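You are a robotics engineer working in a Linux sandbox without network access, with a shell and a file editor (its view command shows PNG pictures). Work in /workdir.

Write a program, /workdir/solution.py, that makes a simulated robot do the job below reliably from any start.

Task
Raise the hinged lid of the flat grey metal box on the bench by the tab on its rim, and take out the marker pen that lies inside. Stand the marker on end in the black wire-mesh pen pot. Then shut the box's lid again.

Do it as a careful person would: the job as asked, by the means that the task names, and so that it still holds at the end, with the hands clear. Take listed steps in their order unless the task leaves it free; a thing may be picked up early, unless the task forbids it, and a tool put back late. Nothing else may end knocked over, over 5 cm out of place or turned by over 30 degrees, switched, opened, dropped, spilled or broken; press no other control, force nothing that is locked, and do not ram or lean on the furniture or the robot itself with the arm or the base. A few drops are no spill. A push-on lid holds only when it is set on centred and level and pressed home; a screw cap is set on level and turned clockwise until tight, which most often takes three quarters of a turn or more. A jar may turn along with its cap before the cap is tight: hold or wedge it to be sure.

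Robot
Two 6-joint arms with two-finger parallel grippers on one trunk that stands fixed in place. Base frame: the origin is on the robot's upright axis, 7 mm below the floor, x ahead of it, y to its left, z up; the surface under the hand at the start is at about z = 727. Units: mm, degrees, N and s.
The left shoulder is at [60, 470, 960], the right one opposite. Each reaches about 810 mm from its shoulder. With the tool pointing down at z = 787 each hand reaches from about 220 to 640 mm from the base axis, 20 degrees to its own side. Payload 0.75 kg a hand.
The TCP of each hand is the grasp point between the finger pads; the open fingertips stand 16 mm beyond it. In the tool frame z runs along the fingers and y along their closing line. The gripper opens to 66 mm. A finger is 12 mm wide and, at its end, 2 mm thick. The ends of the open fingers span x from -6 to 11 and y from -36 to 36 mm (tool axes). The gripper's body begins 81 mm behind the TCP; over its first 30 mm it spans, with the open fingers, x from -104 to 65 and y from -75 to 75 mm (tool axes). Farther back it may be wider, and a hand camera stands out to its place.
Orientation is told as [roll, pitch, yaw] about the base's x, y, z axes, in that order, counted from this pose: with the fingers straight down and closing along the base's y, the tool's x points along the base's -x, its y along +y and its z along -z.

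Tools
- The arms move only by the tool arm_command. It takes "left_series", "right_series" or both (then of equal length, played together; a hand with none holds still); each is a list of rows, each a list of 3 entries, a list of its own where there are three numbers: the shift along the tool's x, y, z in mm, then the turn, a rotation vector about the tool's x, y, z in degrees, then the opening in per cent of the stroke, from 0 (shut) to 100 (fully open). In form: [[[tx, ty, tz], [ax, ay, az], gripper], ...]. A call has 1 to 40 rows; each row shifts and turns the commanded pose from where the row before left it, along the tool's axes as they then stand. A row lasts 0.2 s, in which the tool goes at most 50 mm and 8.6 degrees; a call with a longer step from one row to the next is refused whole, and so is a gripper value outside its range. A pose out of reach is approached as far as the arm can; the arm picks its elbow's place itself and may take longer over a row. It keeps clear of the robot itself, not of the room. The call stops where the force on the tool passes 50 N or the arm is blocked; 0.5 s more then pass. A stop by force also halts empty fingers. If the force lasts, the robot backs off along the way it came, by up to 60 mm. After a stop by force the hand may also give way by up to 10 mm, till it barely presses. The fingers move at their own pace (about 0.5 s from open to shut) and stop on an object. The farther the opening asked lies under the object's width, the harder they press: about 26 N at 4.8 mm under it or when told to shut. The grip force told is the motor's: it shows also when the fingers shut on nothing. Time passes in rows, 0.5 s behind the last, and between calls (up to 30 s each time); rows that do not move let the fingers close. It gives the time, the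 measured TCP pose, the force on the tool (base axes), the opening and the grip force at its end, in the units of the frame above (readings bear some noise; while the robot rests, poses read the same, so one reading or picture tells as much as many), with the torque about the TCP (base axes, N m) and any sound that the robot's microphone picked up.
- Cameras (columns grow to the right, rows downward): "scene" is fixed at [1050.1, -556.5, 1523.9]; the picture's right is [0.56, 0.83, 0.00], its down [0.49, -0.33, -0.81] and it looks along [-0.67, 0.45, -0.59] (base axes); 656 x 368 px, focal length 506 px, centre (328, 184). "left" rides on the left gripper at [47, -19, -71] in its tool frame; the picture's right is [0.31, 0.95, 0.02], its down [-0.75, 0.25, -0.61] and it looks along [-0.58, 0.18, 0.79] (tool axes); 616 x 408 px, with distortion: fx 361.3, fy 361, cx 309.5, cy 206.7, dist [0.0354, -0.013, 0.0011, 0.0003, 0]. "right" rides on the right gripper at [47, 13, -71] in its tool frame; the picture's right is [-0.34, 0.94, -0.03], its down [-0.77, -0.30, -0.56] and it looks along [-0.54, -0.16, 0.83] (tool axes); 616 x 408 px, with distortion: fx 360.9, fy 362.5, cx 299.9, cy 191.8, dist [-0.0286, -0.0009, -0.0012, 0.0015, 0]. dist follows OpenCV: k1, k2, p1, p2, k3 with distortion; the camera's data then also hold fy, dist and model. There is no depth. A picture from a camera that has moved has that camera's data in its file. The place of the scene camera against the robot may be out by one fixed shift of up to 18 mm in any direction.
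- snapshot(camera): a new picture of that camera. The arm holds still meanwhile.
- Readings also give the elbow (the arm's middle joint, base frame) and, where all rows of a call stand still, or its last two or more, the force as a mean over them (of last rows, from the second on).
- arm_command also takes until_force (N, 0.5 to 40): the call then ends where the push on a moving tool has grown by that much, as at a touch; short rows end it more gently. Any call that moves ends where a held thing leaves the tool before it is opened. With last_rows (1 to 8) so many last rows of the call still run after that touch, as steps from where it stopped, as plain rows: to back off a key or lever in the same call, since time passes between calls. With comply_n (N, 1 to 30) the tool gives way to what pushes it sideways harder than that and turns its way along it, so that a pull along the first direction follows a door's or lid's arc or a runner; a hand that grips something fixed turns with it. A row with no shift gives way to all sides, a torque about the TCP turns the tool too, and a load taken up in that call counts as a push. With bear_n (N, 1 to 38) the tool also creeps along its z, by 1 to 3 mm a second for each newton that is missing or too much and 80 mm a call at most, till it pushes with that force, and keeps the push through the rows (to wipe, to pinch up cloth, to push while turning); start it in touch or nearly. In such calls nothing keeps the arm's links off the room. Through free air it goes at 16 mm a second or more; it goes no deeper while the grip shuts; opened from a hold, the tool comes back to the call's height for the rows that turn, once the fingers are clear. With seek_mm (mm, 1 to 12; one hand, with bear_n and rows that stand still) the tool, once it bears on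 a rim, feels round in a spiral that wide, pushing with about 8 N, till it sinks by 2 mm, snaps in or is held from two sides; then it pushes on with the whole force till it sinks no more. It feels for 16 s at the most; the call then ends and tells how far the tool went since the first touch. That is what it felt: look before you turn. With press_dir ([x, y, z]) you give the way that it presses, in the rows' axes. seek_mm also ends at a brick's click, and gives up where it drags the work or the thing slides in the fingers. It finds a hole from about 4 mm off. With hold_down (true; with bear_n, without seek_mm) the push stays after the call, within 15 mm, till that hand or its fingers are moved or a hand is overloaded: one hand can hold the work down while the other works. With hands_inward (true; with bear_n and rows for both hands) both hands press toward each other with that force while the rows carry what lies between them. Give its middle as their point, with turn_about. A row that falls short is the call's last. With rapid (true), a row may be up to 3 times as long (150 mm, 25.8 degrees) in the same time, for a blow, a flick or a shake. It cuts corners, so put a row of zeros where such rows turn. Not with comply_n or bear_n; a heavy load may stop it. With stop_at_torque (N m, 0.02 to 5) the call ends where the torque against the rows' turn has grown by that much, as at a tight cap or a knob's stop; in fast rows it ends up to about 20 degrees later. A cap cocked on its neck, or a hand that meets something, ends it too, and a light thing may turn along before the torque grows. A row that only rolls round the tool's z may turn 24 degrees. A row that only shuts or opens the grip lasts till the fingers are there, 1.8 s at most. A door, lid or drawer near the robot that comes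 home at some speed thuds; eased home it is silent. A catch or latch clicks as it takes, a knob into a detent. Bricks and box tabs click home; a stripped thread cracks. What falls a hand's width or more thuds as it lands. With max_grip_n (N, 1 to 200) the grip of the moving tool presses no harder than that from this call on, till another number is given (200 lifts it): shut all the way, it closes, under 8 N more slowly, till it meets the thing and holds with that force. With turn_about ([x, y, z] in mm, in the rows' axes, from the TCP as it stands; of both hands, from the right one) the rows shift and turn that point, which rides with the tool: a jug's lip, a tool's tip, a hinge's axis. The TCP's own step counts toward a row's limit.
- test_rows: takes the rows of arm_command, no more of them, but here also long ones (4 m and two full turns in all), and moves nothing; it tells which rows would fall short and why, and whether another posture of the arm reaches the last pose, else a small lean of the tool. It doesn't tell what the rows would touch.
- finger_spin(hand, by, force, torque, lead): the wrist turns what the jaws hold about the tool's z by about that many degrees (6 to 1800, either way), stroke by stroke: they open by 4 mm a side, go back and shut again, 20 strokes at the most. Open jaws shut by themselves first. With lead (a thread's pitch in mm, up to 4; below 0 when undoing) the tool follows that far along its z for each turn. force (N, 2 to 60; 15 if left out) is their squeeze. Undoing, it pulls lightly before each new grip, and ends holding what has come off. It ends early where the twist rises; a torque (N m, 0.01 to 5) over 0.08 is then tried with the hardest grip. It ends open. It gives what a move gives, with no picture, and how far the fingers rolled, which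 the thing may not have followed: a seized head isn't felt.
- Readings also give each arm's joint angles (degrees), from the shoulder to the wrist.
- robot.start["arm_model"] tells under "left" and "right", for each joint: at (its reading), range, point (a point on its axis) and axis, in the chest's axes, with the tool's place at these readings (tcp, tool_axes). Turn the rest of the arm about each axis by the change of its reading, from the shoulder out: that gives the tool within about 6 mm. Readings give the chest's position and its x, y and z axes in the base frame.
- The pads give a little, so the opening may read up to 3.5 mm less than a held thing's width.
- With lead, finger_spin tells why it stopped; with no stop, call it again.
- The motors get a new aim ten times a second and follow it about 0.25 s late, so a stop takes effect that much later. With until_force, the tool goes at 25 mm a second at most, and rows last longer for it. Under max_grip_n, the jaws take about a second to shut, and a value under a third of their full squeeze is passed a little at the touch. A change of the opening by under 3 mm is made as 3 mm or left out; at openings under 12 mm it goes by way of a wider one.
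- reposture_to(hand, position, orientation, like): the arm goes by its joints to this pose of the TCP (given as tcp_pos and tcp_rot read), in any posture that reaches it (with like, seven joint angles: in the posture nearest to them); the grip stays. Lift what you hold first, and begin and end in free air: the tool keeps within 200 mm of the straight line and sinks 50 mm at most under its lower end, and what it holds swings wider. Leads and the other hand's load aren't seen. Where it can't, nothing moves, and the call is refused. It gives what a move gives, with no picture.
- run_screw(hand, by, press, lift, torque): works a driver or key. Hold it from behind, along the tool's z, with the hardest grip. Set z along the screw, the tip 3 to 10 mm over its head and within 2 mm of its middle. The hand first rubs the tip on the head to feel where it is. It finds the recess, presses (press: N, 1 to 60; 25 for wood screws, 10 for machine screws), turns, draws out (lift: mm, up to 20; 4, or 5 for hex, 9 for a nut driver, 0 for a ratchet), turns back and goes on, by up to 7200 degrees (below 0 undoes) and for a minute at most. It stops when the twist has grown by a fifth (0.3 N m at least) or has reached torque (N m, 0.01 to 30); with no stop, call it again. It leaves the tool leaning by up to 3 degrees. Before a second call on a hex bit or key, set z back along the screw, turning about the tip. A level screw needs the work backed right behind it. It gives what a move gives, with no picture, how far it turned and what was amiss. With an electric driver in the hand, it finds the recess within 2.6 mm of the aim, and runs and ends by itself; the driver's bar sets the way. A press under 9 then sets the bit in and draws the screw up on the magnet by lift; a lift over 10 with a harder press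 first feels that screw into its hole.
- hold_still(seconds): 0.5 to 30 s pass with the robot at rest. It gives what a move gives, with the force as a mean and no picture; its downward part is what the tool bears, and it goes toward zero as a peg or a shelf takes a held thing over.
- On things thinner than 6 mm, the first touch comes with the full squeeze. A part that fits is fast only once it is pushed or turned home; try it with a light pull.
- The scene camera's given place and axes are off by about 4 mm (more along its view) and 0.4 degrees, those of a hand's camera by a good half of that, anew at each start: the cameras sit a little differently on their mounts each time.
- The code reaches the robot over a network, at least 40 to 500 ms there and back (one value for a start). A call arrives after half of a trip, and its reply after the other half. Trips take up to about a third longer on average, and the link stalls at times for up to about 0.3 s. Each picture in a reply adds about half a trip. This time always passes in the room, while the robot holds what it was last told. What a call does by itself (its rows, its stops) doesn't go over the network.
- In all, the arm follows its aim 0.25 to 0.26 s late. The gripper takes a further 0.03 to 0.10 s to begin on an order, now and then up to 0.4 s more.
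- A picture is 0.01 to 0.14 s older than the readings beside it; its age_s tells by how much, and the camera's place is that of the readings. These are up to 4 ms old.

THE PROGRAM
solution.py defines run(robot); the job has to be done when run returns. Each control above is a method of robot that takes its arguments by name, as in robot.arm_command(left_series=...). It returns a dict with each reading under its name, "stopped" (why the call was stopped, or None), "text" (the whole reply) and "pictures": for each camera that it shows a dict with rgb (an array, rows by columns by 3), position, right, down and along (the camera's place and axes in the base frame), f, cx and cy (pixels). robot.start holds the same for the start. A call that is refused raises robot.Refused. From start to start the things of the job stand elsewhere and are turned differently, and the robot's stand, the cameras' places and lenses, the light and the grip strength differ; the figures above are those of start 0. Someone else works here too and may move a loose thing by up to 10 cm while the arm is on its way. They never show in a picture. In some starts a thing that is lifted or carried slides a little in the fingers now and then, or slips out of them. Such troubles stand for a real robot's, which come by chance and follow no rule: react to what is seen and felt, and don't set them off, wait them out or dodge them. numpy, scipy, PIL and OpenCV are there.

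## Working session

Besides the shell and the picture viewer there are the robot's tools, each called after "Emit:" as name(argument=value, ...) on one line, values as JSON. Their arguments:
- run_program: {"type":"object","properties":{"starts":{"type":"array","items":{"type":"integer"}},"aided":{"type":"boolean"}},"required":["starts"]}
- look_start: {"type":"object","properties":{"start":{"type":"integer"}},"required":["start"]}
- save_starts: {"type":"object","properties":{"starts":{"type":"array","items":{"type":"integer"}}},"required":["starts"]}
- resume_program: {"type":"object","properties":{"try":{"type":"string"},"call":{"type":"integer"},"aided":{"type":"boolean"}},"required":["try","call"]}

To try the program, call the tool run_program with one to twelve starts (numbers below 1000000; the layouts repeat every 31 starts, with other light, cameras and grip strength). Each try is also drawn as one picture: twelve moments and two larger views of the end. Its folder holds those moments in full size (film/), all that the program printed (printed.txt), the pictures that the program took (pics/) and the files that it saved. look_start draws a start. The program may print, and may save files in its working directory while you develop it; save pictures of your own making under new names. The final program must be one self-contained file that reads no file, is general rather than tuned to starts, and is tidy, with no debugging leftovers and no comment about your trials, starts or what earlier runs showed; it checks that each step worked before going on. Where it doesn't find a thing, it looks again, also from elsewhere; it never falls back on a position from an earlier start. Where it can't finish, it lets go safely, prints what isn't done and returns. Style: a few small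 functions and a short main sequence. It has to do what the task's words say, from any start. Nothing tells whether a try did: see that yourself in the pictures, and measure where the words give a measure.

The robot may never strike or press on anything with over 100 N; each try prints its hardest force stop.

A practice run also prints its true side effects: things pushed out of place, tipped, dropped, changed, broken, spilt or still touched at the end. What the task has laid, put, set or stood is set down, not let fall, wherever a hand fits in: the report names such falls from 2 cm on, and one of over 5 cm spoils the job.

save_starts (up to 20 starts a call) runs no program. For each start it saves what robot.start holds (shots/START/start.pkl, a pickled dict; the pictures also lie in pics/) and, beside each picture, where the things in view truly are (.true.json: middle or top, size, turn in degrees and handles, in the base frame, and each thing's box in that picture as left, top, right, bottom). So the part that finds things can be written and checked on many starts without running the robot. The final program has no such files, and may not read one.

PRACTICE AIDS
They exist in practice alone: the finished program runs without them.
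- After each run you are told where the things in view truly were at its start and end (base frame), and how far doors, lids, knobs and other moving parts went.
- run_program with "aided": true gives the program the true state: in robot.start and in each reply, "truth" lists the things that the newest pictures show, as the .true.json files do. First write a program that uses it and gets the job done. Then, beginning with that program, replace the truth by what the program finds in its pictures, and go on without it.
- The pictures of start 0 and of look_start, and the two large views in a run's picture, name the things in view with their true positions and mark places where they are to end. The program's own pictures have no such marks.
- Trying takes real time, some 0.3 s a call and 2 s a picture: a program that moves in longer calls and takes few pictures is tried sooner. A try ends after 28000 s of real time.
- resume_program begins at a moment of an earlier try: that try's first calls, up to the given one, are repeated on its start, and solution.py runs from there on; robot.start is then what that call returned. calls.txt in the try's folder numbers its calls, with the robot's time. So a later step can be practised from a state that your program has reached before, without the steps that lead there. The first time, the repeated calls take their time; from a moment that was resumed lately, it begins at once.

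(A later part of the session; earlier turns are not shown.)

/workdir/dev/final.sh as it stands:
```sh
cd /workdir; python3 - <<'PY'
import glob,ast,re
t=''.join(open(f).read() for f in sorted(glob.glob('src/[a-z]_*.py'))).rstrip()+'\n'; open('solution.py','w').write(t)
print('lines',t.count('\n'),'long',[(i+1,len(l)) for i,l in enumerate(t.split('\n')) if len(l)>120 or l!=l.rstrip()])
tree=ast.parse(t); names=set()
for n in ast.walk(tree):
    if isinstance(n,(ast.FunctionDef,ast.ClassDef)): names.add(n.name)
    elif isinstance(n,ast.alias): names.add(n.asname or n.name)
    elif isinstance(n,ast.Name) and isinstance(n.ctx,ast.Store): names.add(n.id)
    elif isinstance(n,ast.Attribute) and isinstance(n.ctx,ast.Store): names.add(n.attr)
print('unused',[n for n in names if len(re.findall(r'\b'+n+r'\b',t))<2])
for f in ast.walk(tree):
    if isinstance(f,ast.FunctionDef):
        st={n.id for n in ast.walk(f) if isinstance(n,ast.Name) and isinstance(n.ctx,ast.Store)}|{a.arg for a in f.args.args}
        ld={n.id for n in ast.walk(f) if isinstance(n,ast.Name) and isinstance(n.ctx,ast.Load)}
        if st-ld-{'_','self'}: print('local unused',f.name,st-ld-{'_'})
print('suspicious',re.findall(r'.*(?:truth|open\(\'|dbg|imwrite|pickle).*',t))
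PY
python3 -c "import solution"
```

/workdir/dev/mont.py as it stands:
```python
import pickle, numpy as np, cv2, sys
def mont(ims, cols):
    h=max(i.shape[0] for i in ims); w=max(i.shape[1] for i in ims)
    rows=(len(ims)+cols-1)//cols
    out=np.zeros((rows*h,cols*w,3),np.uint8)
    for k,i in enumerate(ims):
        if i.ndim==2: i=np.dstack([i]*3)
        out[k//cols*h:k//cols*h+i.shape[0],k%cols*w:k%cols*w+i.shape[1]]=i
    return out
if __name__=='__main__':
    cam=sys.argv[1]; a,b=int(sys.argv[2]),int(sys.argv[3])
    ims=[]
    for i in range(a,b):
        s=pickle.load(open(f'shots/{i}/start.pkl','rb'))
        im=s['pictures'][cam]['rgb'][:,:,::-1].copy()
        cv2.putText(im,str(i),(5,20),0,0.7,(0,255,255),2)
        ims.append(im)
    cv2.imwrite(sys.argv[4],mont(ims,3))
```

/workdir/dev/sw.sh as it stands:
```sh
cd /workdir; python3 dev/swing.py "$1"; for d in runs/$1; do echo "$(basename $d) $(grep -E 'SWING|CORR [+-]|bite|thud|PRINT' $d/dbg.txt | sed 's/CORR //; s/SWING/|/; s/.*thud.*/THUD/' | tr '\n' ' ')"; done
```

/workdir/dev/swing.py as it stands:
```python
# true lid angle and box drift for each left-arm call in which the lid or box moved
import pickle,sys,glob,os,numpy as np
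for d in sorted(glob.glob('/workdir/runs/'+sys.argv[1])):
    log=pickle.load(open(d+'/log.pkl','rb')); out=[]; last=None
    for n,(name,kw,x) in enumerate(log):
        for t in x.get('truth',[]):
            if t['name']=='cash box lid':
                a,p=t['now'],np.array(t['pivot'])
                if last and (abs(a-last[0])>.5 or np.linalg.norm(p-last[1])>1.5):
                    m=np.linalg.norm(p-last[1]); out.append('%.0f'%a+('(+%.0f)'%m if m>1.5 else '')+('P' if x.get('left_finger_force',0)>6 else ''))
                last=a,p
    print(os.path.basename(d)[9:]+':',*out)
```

Emit:
run_program(starts=[179,180,181,182,183,184,185], aided=true)

```text
start 179: the program ran to its end; ended at 276 s after 97 calls; force stops 0; side effects: none; picture: runs/045_start179/film.png
truly, at the start (base frame, mm): cash box lid middle [431.0, 131.0, 802.0], turned to -0.0 degrees (shut 0.0, open 105.0); pen pot top [363.0, -229.0, 731.0], turned 18.0 degrees; pen pot middle [363.0, -229.0, 776.0], turned 18.0 degrees; cash box middle [435.0, 130.0, 753.0], turned -102.0 degrees; orange clasp middle [468.0, -290.0, 770.0], turned to -0.0 degrees (shut 0.0, open 80.0); orange carrying handle middle [534.0, -289.0, 797.0], turned to -0.0 degrees (shut 0.0, open 95.0); craft case lid middle [523.0, -289.0, 786.0], turned to -0.0 degrees (shut 0.0, open 112.0); craft case middle [521.0, -289.0, 753.0], turned -90.0 degrees; card trimming middle [616.0, -212.0, 729.0], turned 71.0 degrees; beige film offcut middle [607.0, -238.0, 727.0], its own corners [[597.0, -225.0, 727.0], [603.0, -254.0, 727.0], [616.0, -251.0, 727.0], [610.0, -222.0, 727.0]], 100% lying open; card trimming middle [633.0, -199.0, 729.0], turned 36.0 degrees; card trimming middle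 [632.0, -236.0, 729.0], turned -15.0 degrees; card trimming middle [644.0, -221.0, 729.0], turned -46.0 degrees; green film offcut middle [646.0, -229.0, 728.0], its own corners [[627.0, -212.0, 728.0], [640.0, -252.0, 727.0], [665.0, -246.0, 729.0], [652.0, -204.0, 727.0]], 100% lying open
truly, at the end (base frame, mm): cash box lid middle [437.0, 127.0, 802.0], turned to -0.0 degrees (shut 0.0, open 105.0); marker pen middle [360.0, -235.0, 798.0], turned 44.0 degrees; pen pot top [363.0, -229.0, 731.0], turned 18.0 degrees; orange clasp middle [468.0, -290.0, 770.0], turned to -0.0 degrees (shut 0.0, open 80.0); orange carrying handle middle [534.0, -289.0, 797.0], turned to -0.0 degrees (shut 0.0, open 95.0); pen pot middle [363.0, -229.0, 776.0], turned 18.0 degrees; craft case lid middle [523.0, -289.0, 786.0], turned to -0.0 degrees (shut 0.0, open 112.0); craft case middle [521.0, -289.0, 753.0], turned -90.0 degrees
truly, parts that move: cash box lid turns from 0 (shut) to 105 (open) degrees: -0 at the start, -0 to 105 on the way, -0 at the end; orange clasp turns from 0 (shut) to 80 (open) degrees: -0 at the start, -0 to -0 on the way, -0 at the end; orange carrying handle turns from 0 (shut) to 95 (open) degrees: -0 at the start, -0 to -0 on the way, -0 at the end; craft case lid turns from 0 (shut) to 112 (open) degrees: -0 at the start, -0 to -0 on the way, -0 at the end

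start 180: the program ran to its end; ended at 356 s after 132 calls; force stops 0; side effects: none; picture: runs/045_start180/film.png
truly, at the start (base frame, mm): cash box lid middle [392.0, -24.0, 787.0], turned to -0.0 degrees (shut 0.0, open 105.0); pen pot middle [244.0, -241.0, 760.0], turned -76.0 degrees; orange carrying handle middle [418.0, -425.0, 781.0], turned to -0.0 degrees (shut 0.0, open 95.0); craft case lid middle [408.0, -422.0, 770.0], turned to -0.0 degrees (shut 0.0, open 112.0); orange clasp middle [354.0, -410.0, 754.0], turned to -0.0 degrees (shut 0.0, open 80.0); cash box middle [396.0, -25.0, 738.0], turned -102.0 degrees; craft case middle [406.0, -422.0, 737.0], turned -103.0 degrees; card trimming middle [508.0, -358.0, 713.0], turned 60.0 degrees; beige film offcut middle [494.0, -381.0, 711.0], its own corners [[487.0, -367.0, 711.0], [488.0, -396.0, 711.0], [501.0, -396.0, 711.0], [500.0, -366.0, 711.0]], 100% lying open; card trimming middle [528.0, -348.0, 713.0], turned 25.0 degrees; pink film offcut middle [494.0, -413.0, 711.0], its own corners [[488.0, -405.0, 711.0], [489.0, -422.0, 711.0], [499.0, -421.0, 711.0], [499.0, -405.0, 711.0]], 100% lying open; card trimming middle [519.0, -384.0, 713.0], turned -26.0 degrees; card trimming middle [534.0, -372.0, 713.0], turned -57.0 degrees; green film offcut middle [534.0, -380.0, 712.0], its own corners [[519.0, -359.0, 712.0], [523.0, -402.0, 711.0], [549.0, -401.0, 714.0], [545.0, -357.0, 711.0]], 100% lying open; cream film offcut middle [496.0, -435.0, 716.0], its own corners [[510.0, -437.0, 713.0], [491.0, -424.0, 716.0], [489.0, -429.0, 723.0], [508.0, -441.0, 721.0]], 86% lying open; card trimming middle [523.0, -399.0, 713.0], turned -24.0 degrees
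truly, at the end (base frame, mm): cash box lid middle [392.0, -24.0, 787.0], turned to -0.0 degrees (shut 0.0, open 105.0); marker pen middle [248.0, -240.0, 782.0], turned -39.0 degrees; orange carrying handle middle [418.0, -425.0, 781.0], turned to -0.0 degrees (shut 0.0, open 95.0); craft case lid middle [408.0, -422.0, 770.0], turned to -0.0 degrees (shut 0.0, open 112.0); orange clasp middle [354.0, -410.0, 754.0], turned to -0.0 degrees (shut 0.0, open 80.0); craft case middle [406.0, -422.0, 737.0], turned -103.0 degrees; pen pot middle [244.0, -241.0, 760.0], turned -76.0 degrees
truly, parts that move: cash box lid turns from 0 (shut) to 105 (open) degrees: -0 at the start, -0 to 105 on the way, -0 at the end; orange carrying handle turns from 0 (shut) to 95 (open) degrees: -0 at the start, -0 to -0 on the way, -0 at the end; craft case lid turns from 0 (shut) to 112 (open) degrees: -0 at the start, -0 to -0 on the way, -0 at the end; orange clasp turns from 0 (shut) to 80 (open) degrees: -0 at the start, -0 to -0 on the way, -0 at the end
trying to stand the marker in the pot: the marker is not in the fingers
trying to stand the marker in the pot: the marker has moved

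start 181: the program ran to its end; ended at 232 s after 95 calls; force stops 0; side effects: none; picture: runs/045_start181/film.png
truly, at the start (base frame, mm): cash box lid middle [411.0, -30.0, 788.0], turned to -0.0 degrees (shut 0.0, open 105.0); pen pot top [303.0, -194.0, 720.0], turned 100.0 degrees; orange carrying handle middle [422.0, -490.0, 786.0], turned to -0.0 degrees (shut 0.0, open 95.0); cash box middle [414.0, -31.0, 742.0], turned -101.0 degrees; card trimming middle [527.0, -354.0, 718.0], turned 60.0 degrees; craft case lid middle [412.0, -486.0, 775.0], turned to -0.0 degrees (shut 0.0, open 112.0); beige film offcut middle [513.0, -377.0, 716.0], its own corners [[506.0, -363.0, 716.0], [507.0, -392.0, 716.0], [520.0, -392.0, 716.0], [519.0, -362.0, 716.0]], 100% lying open; card trimming middle [546.0, -344.0, 719.0], turned 25.0 degrees; pen pot middle [303.0, -194.0, 765.0], turned 100.0 degrees; card trimming middle [539.0, -380.0, 718.0], turned -26.0 degrees; card trimming middle [553.0, -368.0, 718.0], turned -57.0 degrees; green film offcut middle [553.0, -375.0, 717.0], its own corners [[538.0, -355.0, 717.0], [542.0, -397.0, 716.0], [569.0, -396.0, 719.0], [564.0, -352.0, 716.0]], 100% lying open; orange clasp middle [360.0, -466.0, 759.0], turned to -0.0 degrees (shut 0.0, open 80.0); pink film offcut middle [513.0, -409.0, 716.0], its own corners [[508.0, -401.0, 716.0], [508.0, -418.0, 716.0], [519.0, -417.0, 716.0], [518.0, -400.0, 716.0]], 100% lying open; card trimming middle [542.0, -394.0, 719.0], turned -23.0 degrees; card trimming middle [526.0, -414.0, 718.0], turned -29.0 degrees
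truly, at the end (base frame, mm): cash box lid middle [413.0, -33.0, 788.0], turned to -0.0 degrees (shut 0.0, open 105.0); marker pen middle [308.0, -193.0, 788.0], turned -14.0 degrees; pen pot top [303.0, -194.0, 720.0], turned 100.0 degrees; orange carrying handle middle [422.0, -490.0, 786.0], turned to -0.0 degrees (shut 0.0, open 95.0); craft case lid middle [412.0, -486.0, 775.0], turned to -0.0 degrees (shut 0.0, open 112.0); orange clasp middle [360.0, -466.0, 759.0], turned to -0.0 degrees (shut 0.0, open 80.0); craft case middle [410.0, -485.0, 742.0], turned -112.0 degrees; pen pot middle [303.0, -194.0, 765.0], turned 100.0 degrees
truly, parts that move: cash box lid turns from 0 (shut) to 105 (open) degrees: -0 at the start, -0 to 105 on the way, -0 at the end; orange carrying handle turns from 0 (shut) to 95 (open) degrees: -0 at the start, -0 to -0 on the way, -0 at the end; craft case lid turns from 0 (shut) to 112 (open) degrees: -0 at the start, -0 to -0 on the way, -0 at the end; orange clasp turns from 0 (shut) to 80 (open) degrees: -0 at the start, -0 to -0 on the way, -0 at the end

start 182: the program ran to its end; ended at 242 s after 95 calls; force stops 0; side effects: none; picture: runs/045_start182/film.png
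truly, at the start (base frame, mm): cash box lid middle [387.0, 11.0, 795.0], turned to -0.0 degrees (shut 0.0, open 105.0); orange carrying handle middle [413.0, -397.0, 788.0], turned to -0.0 degrees (shut 0.0, open 95.0); craft case lid middle [402.0, -397.0, 777.0], turned to -0.0 degrees (shut 0.0, open 112.0); pen pot middle [277.0, -356.0, 767.0], turned -56.0 degrees; orange clasp middle [347.0, -401.0, 761.0], turned to -0.0 degrees (shut 0.0, open 80.0); cash box middle [391.0, 10.0, 745.0], turned -97.0 degrees; craft case middle [400.0, -398.0, 744.0], turned -87.0 degrees; card trimming middle [506.0, -338.0, 720.0], turned 61.0 degrees; card trimming middle [526.0, -328.0, 720.0], turned 25.0 degrees; beige film offcut middle [492.0, -361.0, 718.0], its own corners [[485.0, -347.0, 718.0], [486.0, -376.0, 718.0], [500.0, -376.0, 718.0], [499.0, -346.0, 718.0]], 100% lying open; card trimming middle [518.0, -364.0, 720.0], turned -26.0 degrees; card trimming middle [532.0, -352.0, 720.0], turned -57.0 degrees; green film offcut middle [533.0, -360.0, 719.0], its own corners [[517.0, -339.0, 719.0], [522.0, -381.0, 718.0], [548.0, -380.0, 720.0], [544.0, -336.0, 718.0]], 100% lying open; pink film offcut middle [493.0, -393.0, 718.0], its own corners [[487.0, -385.0, 718.0], [488.0, -402.0, 718.0], [498.0, -401.0, 718.0], [498.0, -385.0, 718.0]], 100% lying open; card trimming middle [521.0, -378.0, 720.0], turned -23.0 degrees; card trimming middle [506.0, -398.0, 720.0], turned -28.0 degrees
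truly, at the end (base frame, mm): cash box lid middle [387.0, 11.0, 795.0], turned to -0.0 degrees (shut 0.0, open 105.0); marker pen middle [281.0, -353.0, 789.0], turned 163.0 degrees; orange carrying handle middle [413.0, -397.0, 788.0], turned to -0.0 degrees (shut 0.0, open 95.0); craft case lid middle [402.0, -397.0, 777.0], turned to -0.0 degrees (shut 0.0, open 112.0); orange clasp middle [347.0, -401.0, 761.0], turned to -0.0 degrees (shut 0.0, open 80.0); pen pot middle [277.0, -356.0, 767.0], turned -56.0 degrees; craft case middle [400.0, -398.0, 744.0], turned -87.0 degrees
truly, parts that move: cash box lid turns from 0 (shut) to 105 (open) degrees: -0 at the start, -0 to 105 on the way, -0 at the end; orange carrying handle turns from 0 (shut) to 95 (open) degrees: -0 at the start, -0 to -0 on the way, -0 at the end; craft case lid turns from 0 (shut) to 112 (open) degrees: -0 at the start, -0 to -0 on the way, -0 at the end; orange clasp turns from 0 (shut) to 80 (open) degrees: -0 at the start, -0 to -0 on the way, -0 at the end

start 183: the program ran to its end; ended at 235 s after 98 calls; force stops 0; side effects: none; picture: runs/045_start183/film.png
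truly, at the start (base frame, mm): cash box lid middle [426.0, -3.0, 798.0], turned to -0.0 degrees (shut 0.0, open 105.0); pen pot top [333.0, -282.0, 732.0], turned -26.0 degrees; pen pot middle [333.0, -282.0, 777.0], turned -26.0 degrees; cash box middle [429.0, -2.0, 753.0], turned -74.0 degrees; orange carrying handle middle [476.0, -423.0, 799.0], turned to -0.0 degrees (shut 0.0, open 95.0); craft case lid middle [467.0, -428.0, 788.0], turned to -0.0 degrees (shut 0.0, open 112.0); orange clasp middle [418.0, -455.0, 772.0], turned to -0.0 degrees (shut 0.0, open 80.0); craft case middle [465.0, -429.0, 754.0], turned -61.0 degrees; card trimming middle [582.0, -357.0, 730.0], turned 64.0 degrees; beige film offcut middle [570.0, -382.0, 729.0], its own corners [[562.0, -367.0, 729.0], [565.0, -397.0, 729.0], [578.0, -396.0, 729.0], [575.0, -366.0, 729.0]], 100% lying open; card trimming middle [601.0, -347.0, 731.0], turned 28.0 degrees; card trimming middle [596.0, -383.0, 730.0], turned -22.0 degrees; card trimming middle [609.0, -370.0, 731.0], turned -54.0 degrees; green film offcut middle [610.0, -378.0, 729.0], its own corners [[593.0, -358.0, 730.0], [601.0, -400.0, 729.0], [626.0, -397.0, 731.0], [620.0, -354.0, 729.0]], 100% lying open; torn carton flap middle [719.0, 209.0, 730.0], turned -90.0 degrees; card trimming middle [600.0, -397.0, 731.0], turned -20.0 degrees
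truly, at the end (base frame, mm): cash box lid middle [438.0, -3.0, 798.0], turned to -0.0 degrees (shut 0.0, open 105.0); marker pen middle [335.0, -282.0, 800.0], turned -5.0 degrees; pen pot top [333.0, -282.0, 732.0], turned -26.0 degrees; orange carrying handle middle [476.0, -423.0, 799.0], turned to -0.0 degrees (shut 0.0, open 95.0); craft case lid middle [467.0, -428.0, 788.0], turned to -0.0 degrees (shut 0.0, open 112.0); orange clasp middle [418.0, -455.0, 772.0], turned to -0.0 degrees (shut 0.0, open 80.0); pen pot middle [333.0, -282.0, 777.0], turned -26.0 degrees; craft case middle [465.0, -429.0, 754.0], turned -61.0 degrees
truly, parts that move: cash box lid turns from 0 (shut) to 105 (open) degrees: -0 at the start, -0 to 105 on the way, -0 at the end; orange carrying handle turns from 0 (shut) to 95 (open) degrees: -0 at the start, -0 to -0 on the way, -0 at the end; craft case lid turns from 0 (shut) to 112 (open) degrees: -0 at the start, -0 to -0 on the way, -0 at the end; orange clasp turns from 0 (shut) to 80 (open) degrees: -0 at the start, -0 to -0 on the way, -0 at the end

start 184: the program ran to its end; ended at 314 s after 111 calls; force stops 0; side effects: none; picture: runs/045_start184/film.png
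truly, at the start (base frame, mm): cash box lid middle [417.0, -22.0, 797.0], turned to -0.0 degrees (shut 0.0, open 105.0); pen pot top [275.0, -371.0, 731.0], turned -139.0 degrees; cash box middle [421.0, -23.0, 752.0], turned -106.0 degrees; pen pot middle [275.0, -371.0, 776.0], turned -139.0 degrees; orange carrying handle middle [468.0, -480.0, 797.0], turned to -0.0 degrees (shut 0.0, open 95.0); orange clasp middle [402.0, -478.0, 770.0], turned to -0.0 degrees (shut 0.0, open 80.0); craft case lid middle [457.0, -480.0, 786.0], turned to -0.0 degrees (shut 0.0, open 112.0); craft case middle [455.0, -480.0, 753.0], turned -92.0 degrees; card trimming middle [558.0, -377.0, 728.0], turned 62.0 degrees; beige film offcut middle [545.0, -401.0, 727.0], its own corners [[537.0, -387.0, 727.0], [539.0, -416.0, 727.0], [552.0, -416.0, 727.0], [551.0, -386.0, 727.0]], 100% lying open
truly, at the end (base frame, mm): cash box lid middle [418.0, -23.0, 797.0], turned to -0.0 degrees (shut 0.0, open 105.0); marker pen middle [279.0, -373.0, 798.0], turned 100.0 degrees; pen pot top [275.0, -371.0, 731.0], turned -139.0 degrees; orange carrying handle middle [468.0, -480.0, 797.0], turned to -0.0 degrees (shut 0.0, open 95.0); craft case lid middle [457.0, -480.0, 786.0], turned to -0.0 degrees (shut 0.0, open 112.0); pen pot middle [275.0, -371.0, 776.0], turned -139.0 degrees; orange clasp middle [402.0, -478.0, 770.0], turned to -0.0 degrees (shut 0.0, open 80.0); craft case middle [455.0, -480.0, 753.0], turned -92.0 degrees
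truly, parts that move: cash box lid turns from 0 (shut) to 105 (open) degrees: -0 at the start, -0 to 105 on the way, -0 at the end; orange carrying handle turns from 0 (shut) to 95 (open) degrees: -0 at the start, -0 to -0 on the way, -0 at the end; orange clasp turns from 0 (shut) to 80 (open) degrees: -0 at the start, -0 to -0 on the way, -0 at the end; craft case lid turns from 0 (shut) to 112 (open) degrees: -0 at the start, -0 to -0 on the way, -0 at the end
trying to stand the marker in the pot: the marker has moved

start 185: the program ran to its end; ended at 462 s after 185 calls; force stops 0; side effects: none; picture: runs/045_start185/film.png
truly, at the start (base frame, mm): cash box lid middle [428.0, 30.0, 809.0], turned to -0.0 degrees (shut 0.0, open 105.0); pen pot top [422.0, -258.0, 733.0], turned 156.0 degrees; cash box middle [432.0, 29.0, 758.0], turned -110.0 degrees; pen pot middle [422.0, -258.0, 778.0], turned 156.0 degrees; orange clasp middle [417.0, -410.0, 772.0], turned to -0.0 degrees (shut 0.0, open 80.0); orange carrying handle middle [477.0, -437.0, 799.0], turned to -0.0 degrees (shut 0.0, open 95.0); craft case lid middle [467.0, -433.0, 788.0], turned to -0.0 degrees (shut 0.0, open 112.0); craft case middle [465.0, -432.0, 755.0], turned -114.0 degrees; card trimming middle [589.0, -323.0, 731.0], turned 66.0 degrees; beige film offcut middle [577.0, -347.0, 729.0], its own corners [[569.0, -334.0, 729.0], [572.0, -363.0, 729.0], [586.0, -361.0, 729.0], [582.0, -332.0, 729.0]], 100% lying open; card trimming middle [607.0, -311.0, 732.0], turned 31.0 degrees; pink film offcut middle [580.0, -379.0, 729.0], its own corners [[574.0, -371.0, 729.0], [576.0, -388.0, 729.0], [587.0, -387.0, 729.0], [585.0, -370.0, 729.0]],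 100% lying open; card trimming middle [603.0, -348.0, 731.0], turned -20.0 degrees; cream film offcut middle [585.0, -400.0, 734.0], its own corners [[599.0, -401.0, 732.0], [578.0, -390.0, 734.0], [578.0, -395.0, 741.0], [597.0, -405.0, 739.0]], 86% lying open; card trimming middle [616.0, -334.0, 731.0], turned -52.0 degrees; green film offcut middle [617.0, -342.0, 730.0], its own corners [[599.0, -323.0, 730.0], [608.0, -365.0, 729.0], [634.0, -361.0, 732.0], [626.0, -318.0, 729.0]], 100% lying open
truly, at the end (base frame, mm): cash box lid middle [429.0, 30.0, 809.0], turned to -0.0 degrees (shut 0.0, open 105.0); marker pen middle [425.0, -262.0, 801.0], turned -121.0 degrees; orange carrying handle middle [477.0, -437.0, 799.0], turned to -0.0 degrees (shut 0.0, open 95.0); craft case lid middle [467.0, -433.0, 788.0], turned to -0.0 degrees (shut 0.0, open 112.0); orange clasp middle [417.0, -410.0, 772.0], turned to -0.0 degrees (shut 0.0, open 80.0); pen pot middle [422.0, -259.0, 778.0], turned 155.0 degrees; craft case middle [465.0, -432.0, 755.0], turned -114.0 degrees
truly, parts that move: cash box lid turns from 0 (shut) to 105 (open) degrees: -0 at the start, -0 to 105 on the way, -0 at the end; orange clasp turns from 0 (shut) to 80 (open) degrees: -0 at the start, -0 to -0 on the way, -0 at the end; orange carrying handle turns from 0 (shut) to 95 (open) degrees: -0 at the start, -0 to -0 on the way, -0 at the end; craft case lid turns from 0 (shut) to 112 (open) degrees: -0 at the start, -0 to -0 on the way, -0 at the end
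trying to stand the marker in the pot: the marker is not in the fingers
trying to stand the marker in the pot: the marker has moved
trying to stand the marker in the pot: the marker is not in the fingers
trying to shut the box: the lid did not come along
```

```bash
cd /workdir && cp dev/sol044.py solution.py && sh dev/sw.sh '045*'
```

```text
179: 6 12 19 25 31 38 43 51 59 66 72 80 88 96 103 105 104(+3) 105 100 92 85 78 70 62 54 47 38 32 25 17(+2) 11 4 -0
180: 6 14 19 26 32 38 44 51 60 67 74 83 90 98 105 104 105 100 92 85 78 70 62 54 45 38 30 23 16 10 3 -0
181: 6 12 20 26 32 39 44 52 59 68 74 83 91 100 105(+4) 104 105 101(+2) 92 85 78 70 62 55 47 39 31 24 17 11 4 -0
182: 5 12 19 25 32 38 45 52 60 68 74 83 90 98 104 105 103 104 98 90 84 76 69 61 54 46 38 29 22 16 9 2 -0
183: 4 11(+2) 18 24 31(+2) 38 44 52 59 66 74 81 90 97 105 105(+5) 105(+5) 101(+2) 94 86 80 72 63 56 48 41 35 26(+3) 20(+3) 13 6 -0(+2)
184: 6 13 20 26 32 38 44 52 59 67 74 83 90 100 105 104 105 100 92 84 77 69 61 54 46 38 29 23 16 10 2 -0
185: 7 13 19 26 32 39 46 53 61 68 76 83 92 103 105P 104 104 99 92 85 78 69 61 54 46 37 29 22 16 9 3 -0
045_start179 +0.9 | 2 5 5 6 9 11 11 11 14 9 9 5 2 2 3 bite+2.0 -0.0 | 3 3 4 4 6 6 7 6 5 7 6 4 3 2 0 
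045_start180 -0.2 | 3 3 4 6 7 10 12 12 11 11 9 10 1 1 2 PRINT trying to stand the marker in the pot: the marker is not in the fingers PRINT trying to stand the marker in the pot: the marker has moved bite+2.2 -2.0 | 2 6 8 7 7 8 7 4 5 4 4 2 3 2 1 
045_start181 +1.0 | 2 4 3 6 8 11 13 12 12 12 11 11 10 1 6 bite+2.6 -2.5 | 1 3 3 5 6 7 5 8 6 8 5 4 3 3 2 
045_start182 -0.5 | 3 3 3 6 8 11 12 13 12 11 10 7 2 1 1 bite+1.6 -1.2 THUD | 2 4 4 4 6 6 7 8 7 8 6 5 4 6 4 
045_start183 +1.6 | 1 2 4 6 7 12 15 14 12 10 12 11 4 2 3 bite+3.0 +0.7 | 2 3 5 4 4 6 6 7 7 9 7 5 4 4 3 
045_start184 -0.2 | 3 2 5 7 9 13 13 13 10 10 8 6 2 5 5 PRINT trying to stand the marker in the pot: the marker has moved bite+2.3 -1.7 | 3 5 5 5 6 6 7 7 6 9 8 5 3 2 2 
045_start185 +1.6 | 2 3 3 5 8 10 14 13 11 12 12 12 11 11 6 PRINT trying to stand the marker in the pot: the marker is not in the fingers PRINT trying to stand the marker in the pot: the marker has moved PRINT trying to stand the marker in the pot: the marker is not in the fingers bite-4.0 | 10 5 8 10 10 11 12 10 7 10 7 5 4 5 3 PRINT trying to shut the box: the lid did not come along bite-0.4 +3.1 | 6 8 10 11 10 10 10 9 7 8 6 3 3 4 1 
```

```bash
cd /workdir && awk '/bite-4.0/{print NR}' runs/045_start185/dbg.txt | { read n; sed -n "$((n-13)),$((n+3))p" runs/045_start185/dbg.txt | cut -c1-150; }; echo; awk '/bite-0.4/{print NR}' runs/045_start185/dbg.txt | { read n; sed -n "$((n-8)),$((n+1))p" runs/045_start185/dbg.txt | cut -c1-150; }; cat dev/sel.py
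```

```text
118 MARK 43 standing 0.74 [417.2, -270.7, 803.4] [-0.01, 0.02, 1.0]
119 318.6 right 13 p [348.5, -400.7, 1146.6] q [11, -20, 95, 4, 89, 12] F [2, -2, -6] w 65.5 0.1
120 321.9 left 13 p [377.1, 101.5, 1081.2] q [35, 17, 71, 36, 83, 39] F [-5, 5, 0] w 66.1 0.0
121 FIT 44 box 0.76 ok (0.61/28 0.62/30 0.76/63 0.77/64) [729.6] [423.8, 31.2, -20.8] [1.082] [105.0]
122 331.9 left 25 p [588.7, -4.4, 1014.7] q [34, 46, 46, 47, 41, 103] F [-24, 15, -2] w 49.0 0.0
123 FIT 45 box 0.76 ok [729.0] [426.1, 29.5, -21.0] [1.083] [105.0]
124 334.9 left 4 p [580.4, -5.4, 980.7] q [35, 46, 52, 51, 38, 97] F [23, -15, 0] w 49.0 0.1
125 FIT 46 box 0.77 ok [728.9] [426.1, 29.5, -21.0] [1.083] [105.0]
126 338.1 left 5 p [576.6, -7.1, 965.6] q [34, 50, 47, 48, 45, 101] F [-24, 14, -1] w 49.0 0.1
127 339.2 left 3 p [577.6, -5.4, 964.1] q [34, 50, 47, 48, 44, 100] F [30, -18, 0] w 49.0 0.0
128 340.6 left 3 p [577.0, -5.2, 974.7] q [34, 48, 48, 48, 44, 100] F [29, -18, 0] w 49.0 0.0
129 342.9 left 3 p [577.3, -4.9, 975.0] q [34, 48, 48, 48, 44, 100] F [26, -14, 0] w 32.5 6.3
130 344.2 left 9 p [580.2, -6.0, 986.8] q [34, 48, 46, 49, 45, 100] F [-8, 6, -2] w 30.4 0.1 NOTE ['stopped in row 3 (left hand): the held thing left 
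CORR bite-4.0
131 346.4 left 4 p [556.2, 9.5, 986.0] q [34, 43, 52, 42, 48, 96] F [26, -16, -1] w 34.5 0.1
132 347.9 left 4 p [530.5, 18.6, 988.3] q [36, 40, 54, 32, 53, 90] F [9, -6, -4] w 25.5 0.1
133 349.7 left 6 p [504.9, 21.9, 992.2] q [44, 33, 63, 4, 47, 105] F [21, -19, 3] w 18.3 0.0

156 405.5 left 25 p [583.0, -4.6, 1019.5] q [35, 44, 50, 46, 39, 103] F [-14, 8, 0] w 49.9 0.0
157 FIT 50 box 0.76 ok [727.5] [427.3, 27.7, -20.7] [1.084] [105.1]
158 408.5 left 4 p [576.9, -3.6, 985.7] q [35, 44, 55, 50, 36, 98] F [6, -3, 5] w 49.9 0.0
159 FIT 51 box 0.77 ok [727.5] [427.8, 27.3, -20.6] [1.084] [105.1]
160 411.6 left 5 p [572.5, -2.7, 973.1] q [35, 46, 52, 47, 42, 101] F [-22, 14, -1] w 49.9 0.0
161 412.6 left 2 p [572.2, -2.1, 968.3] q [35, 47, 51, 46, 43, 101] F [-24, 15, -2] w 49.9 0.1
162 414.7 left 3 p [575.2, 0.4, 969.1] q [34, 47, 51, 46, 42, 101] F [-1, 1, 3] w 32.2 0.8
163 416.3 left 5 p [577.3, -0.2, 968.0] q [34, 47, 52, 48, 41, 99] F [7, -3, 8] w 32.5 0.6
CORR bite-0.4
164 418.4 left 4 p [557.9, 9.5, 978.6] q [35, 44, 53, 42, 47, 96] F [25, -15, -1] w 32.2 0.6
import sys,cv2
sys.path.insert(0,'/workdir/dev')
from mont import mont
L=[x.split(':') for x in sys.argv[2:]]
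cv2.imwrite('/workdir/view/a.png',mont([cv2.imread(f'/workdir/runs/{sys.argv[1]}_start{s}/fit{int(n):03d}.jpg') for s,n in L],min(3,len(L))))
```

```bash
cd /workdir && sh dev/final.sh && cmp solution.py runs/044_start155/solution.py && echo same
```

```text
lines 1191 long []
unused ['run']
suspicious []
same
```

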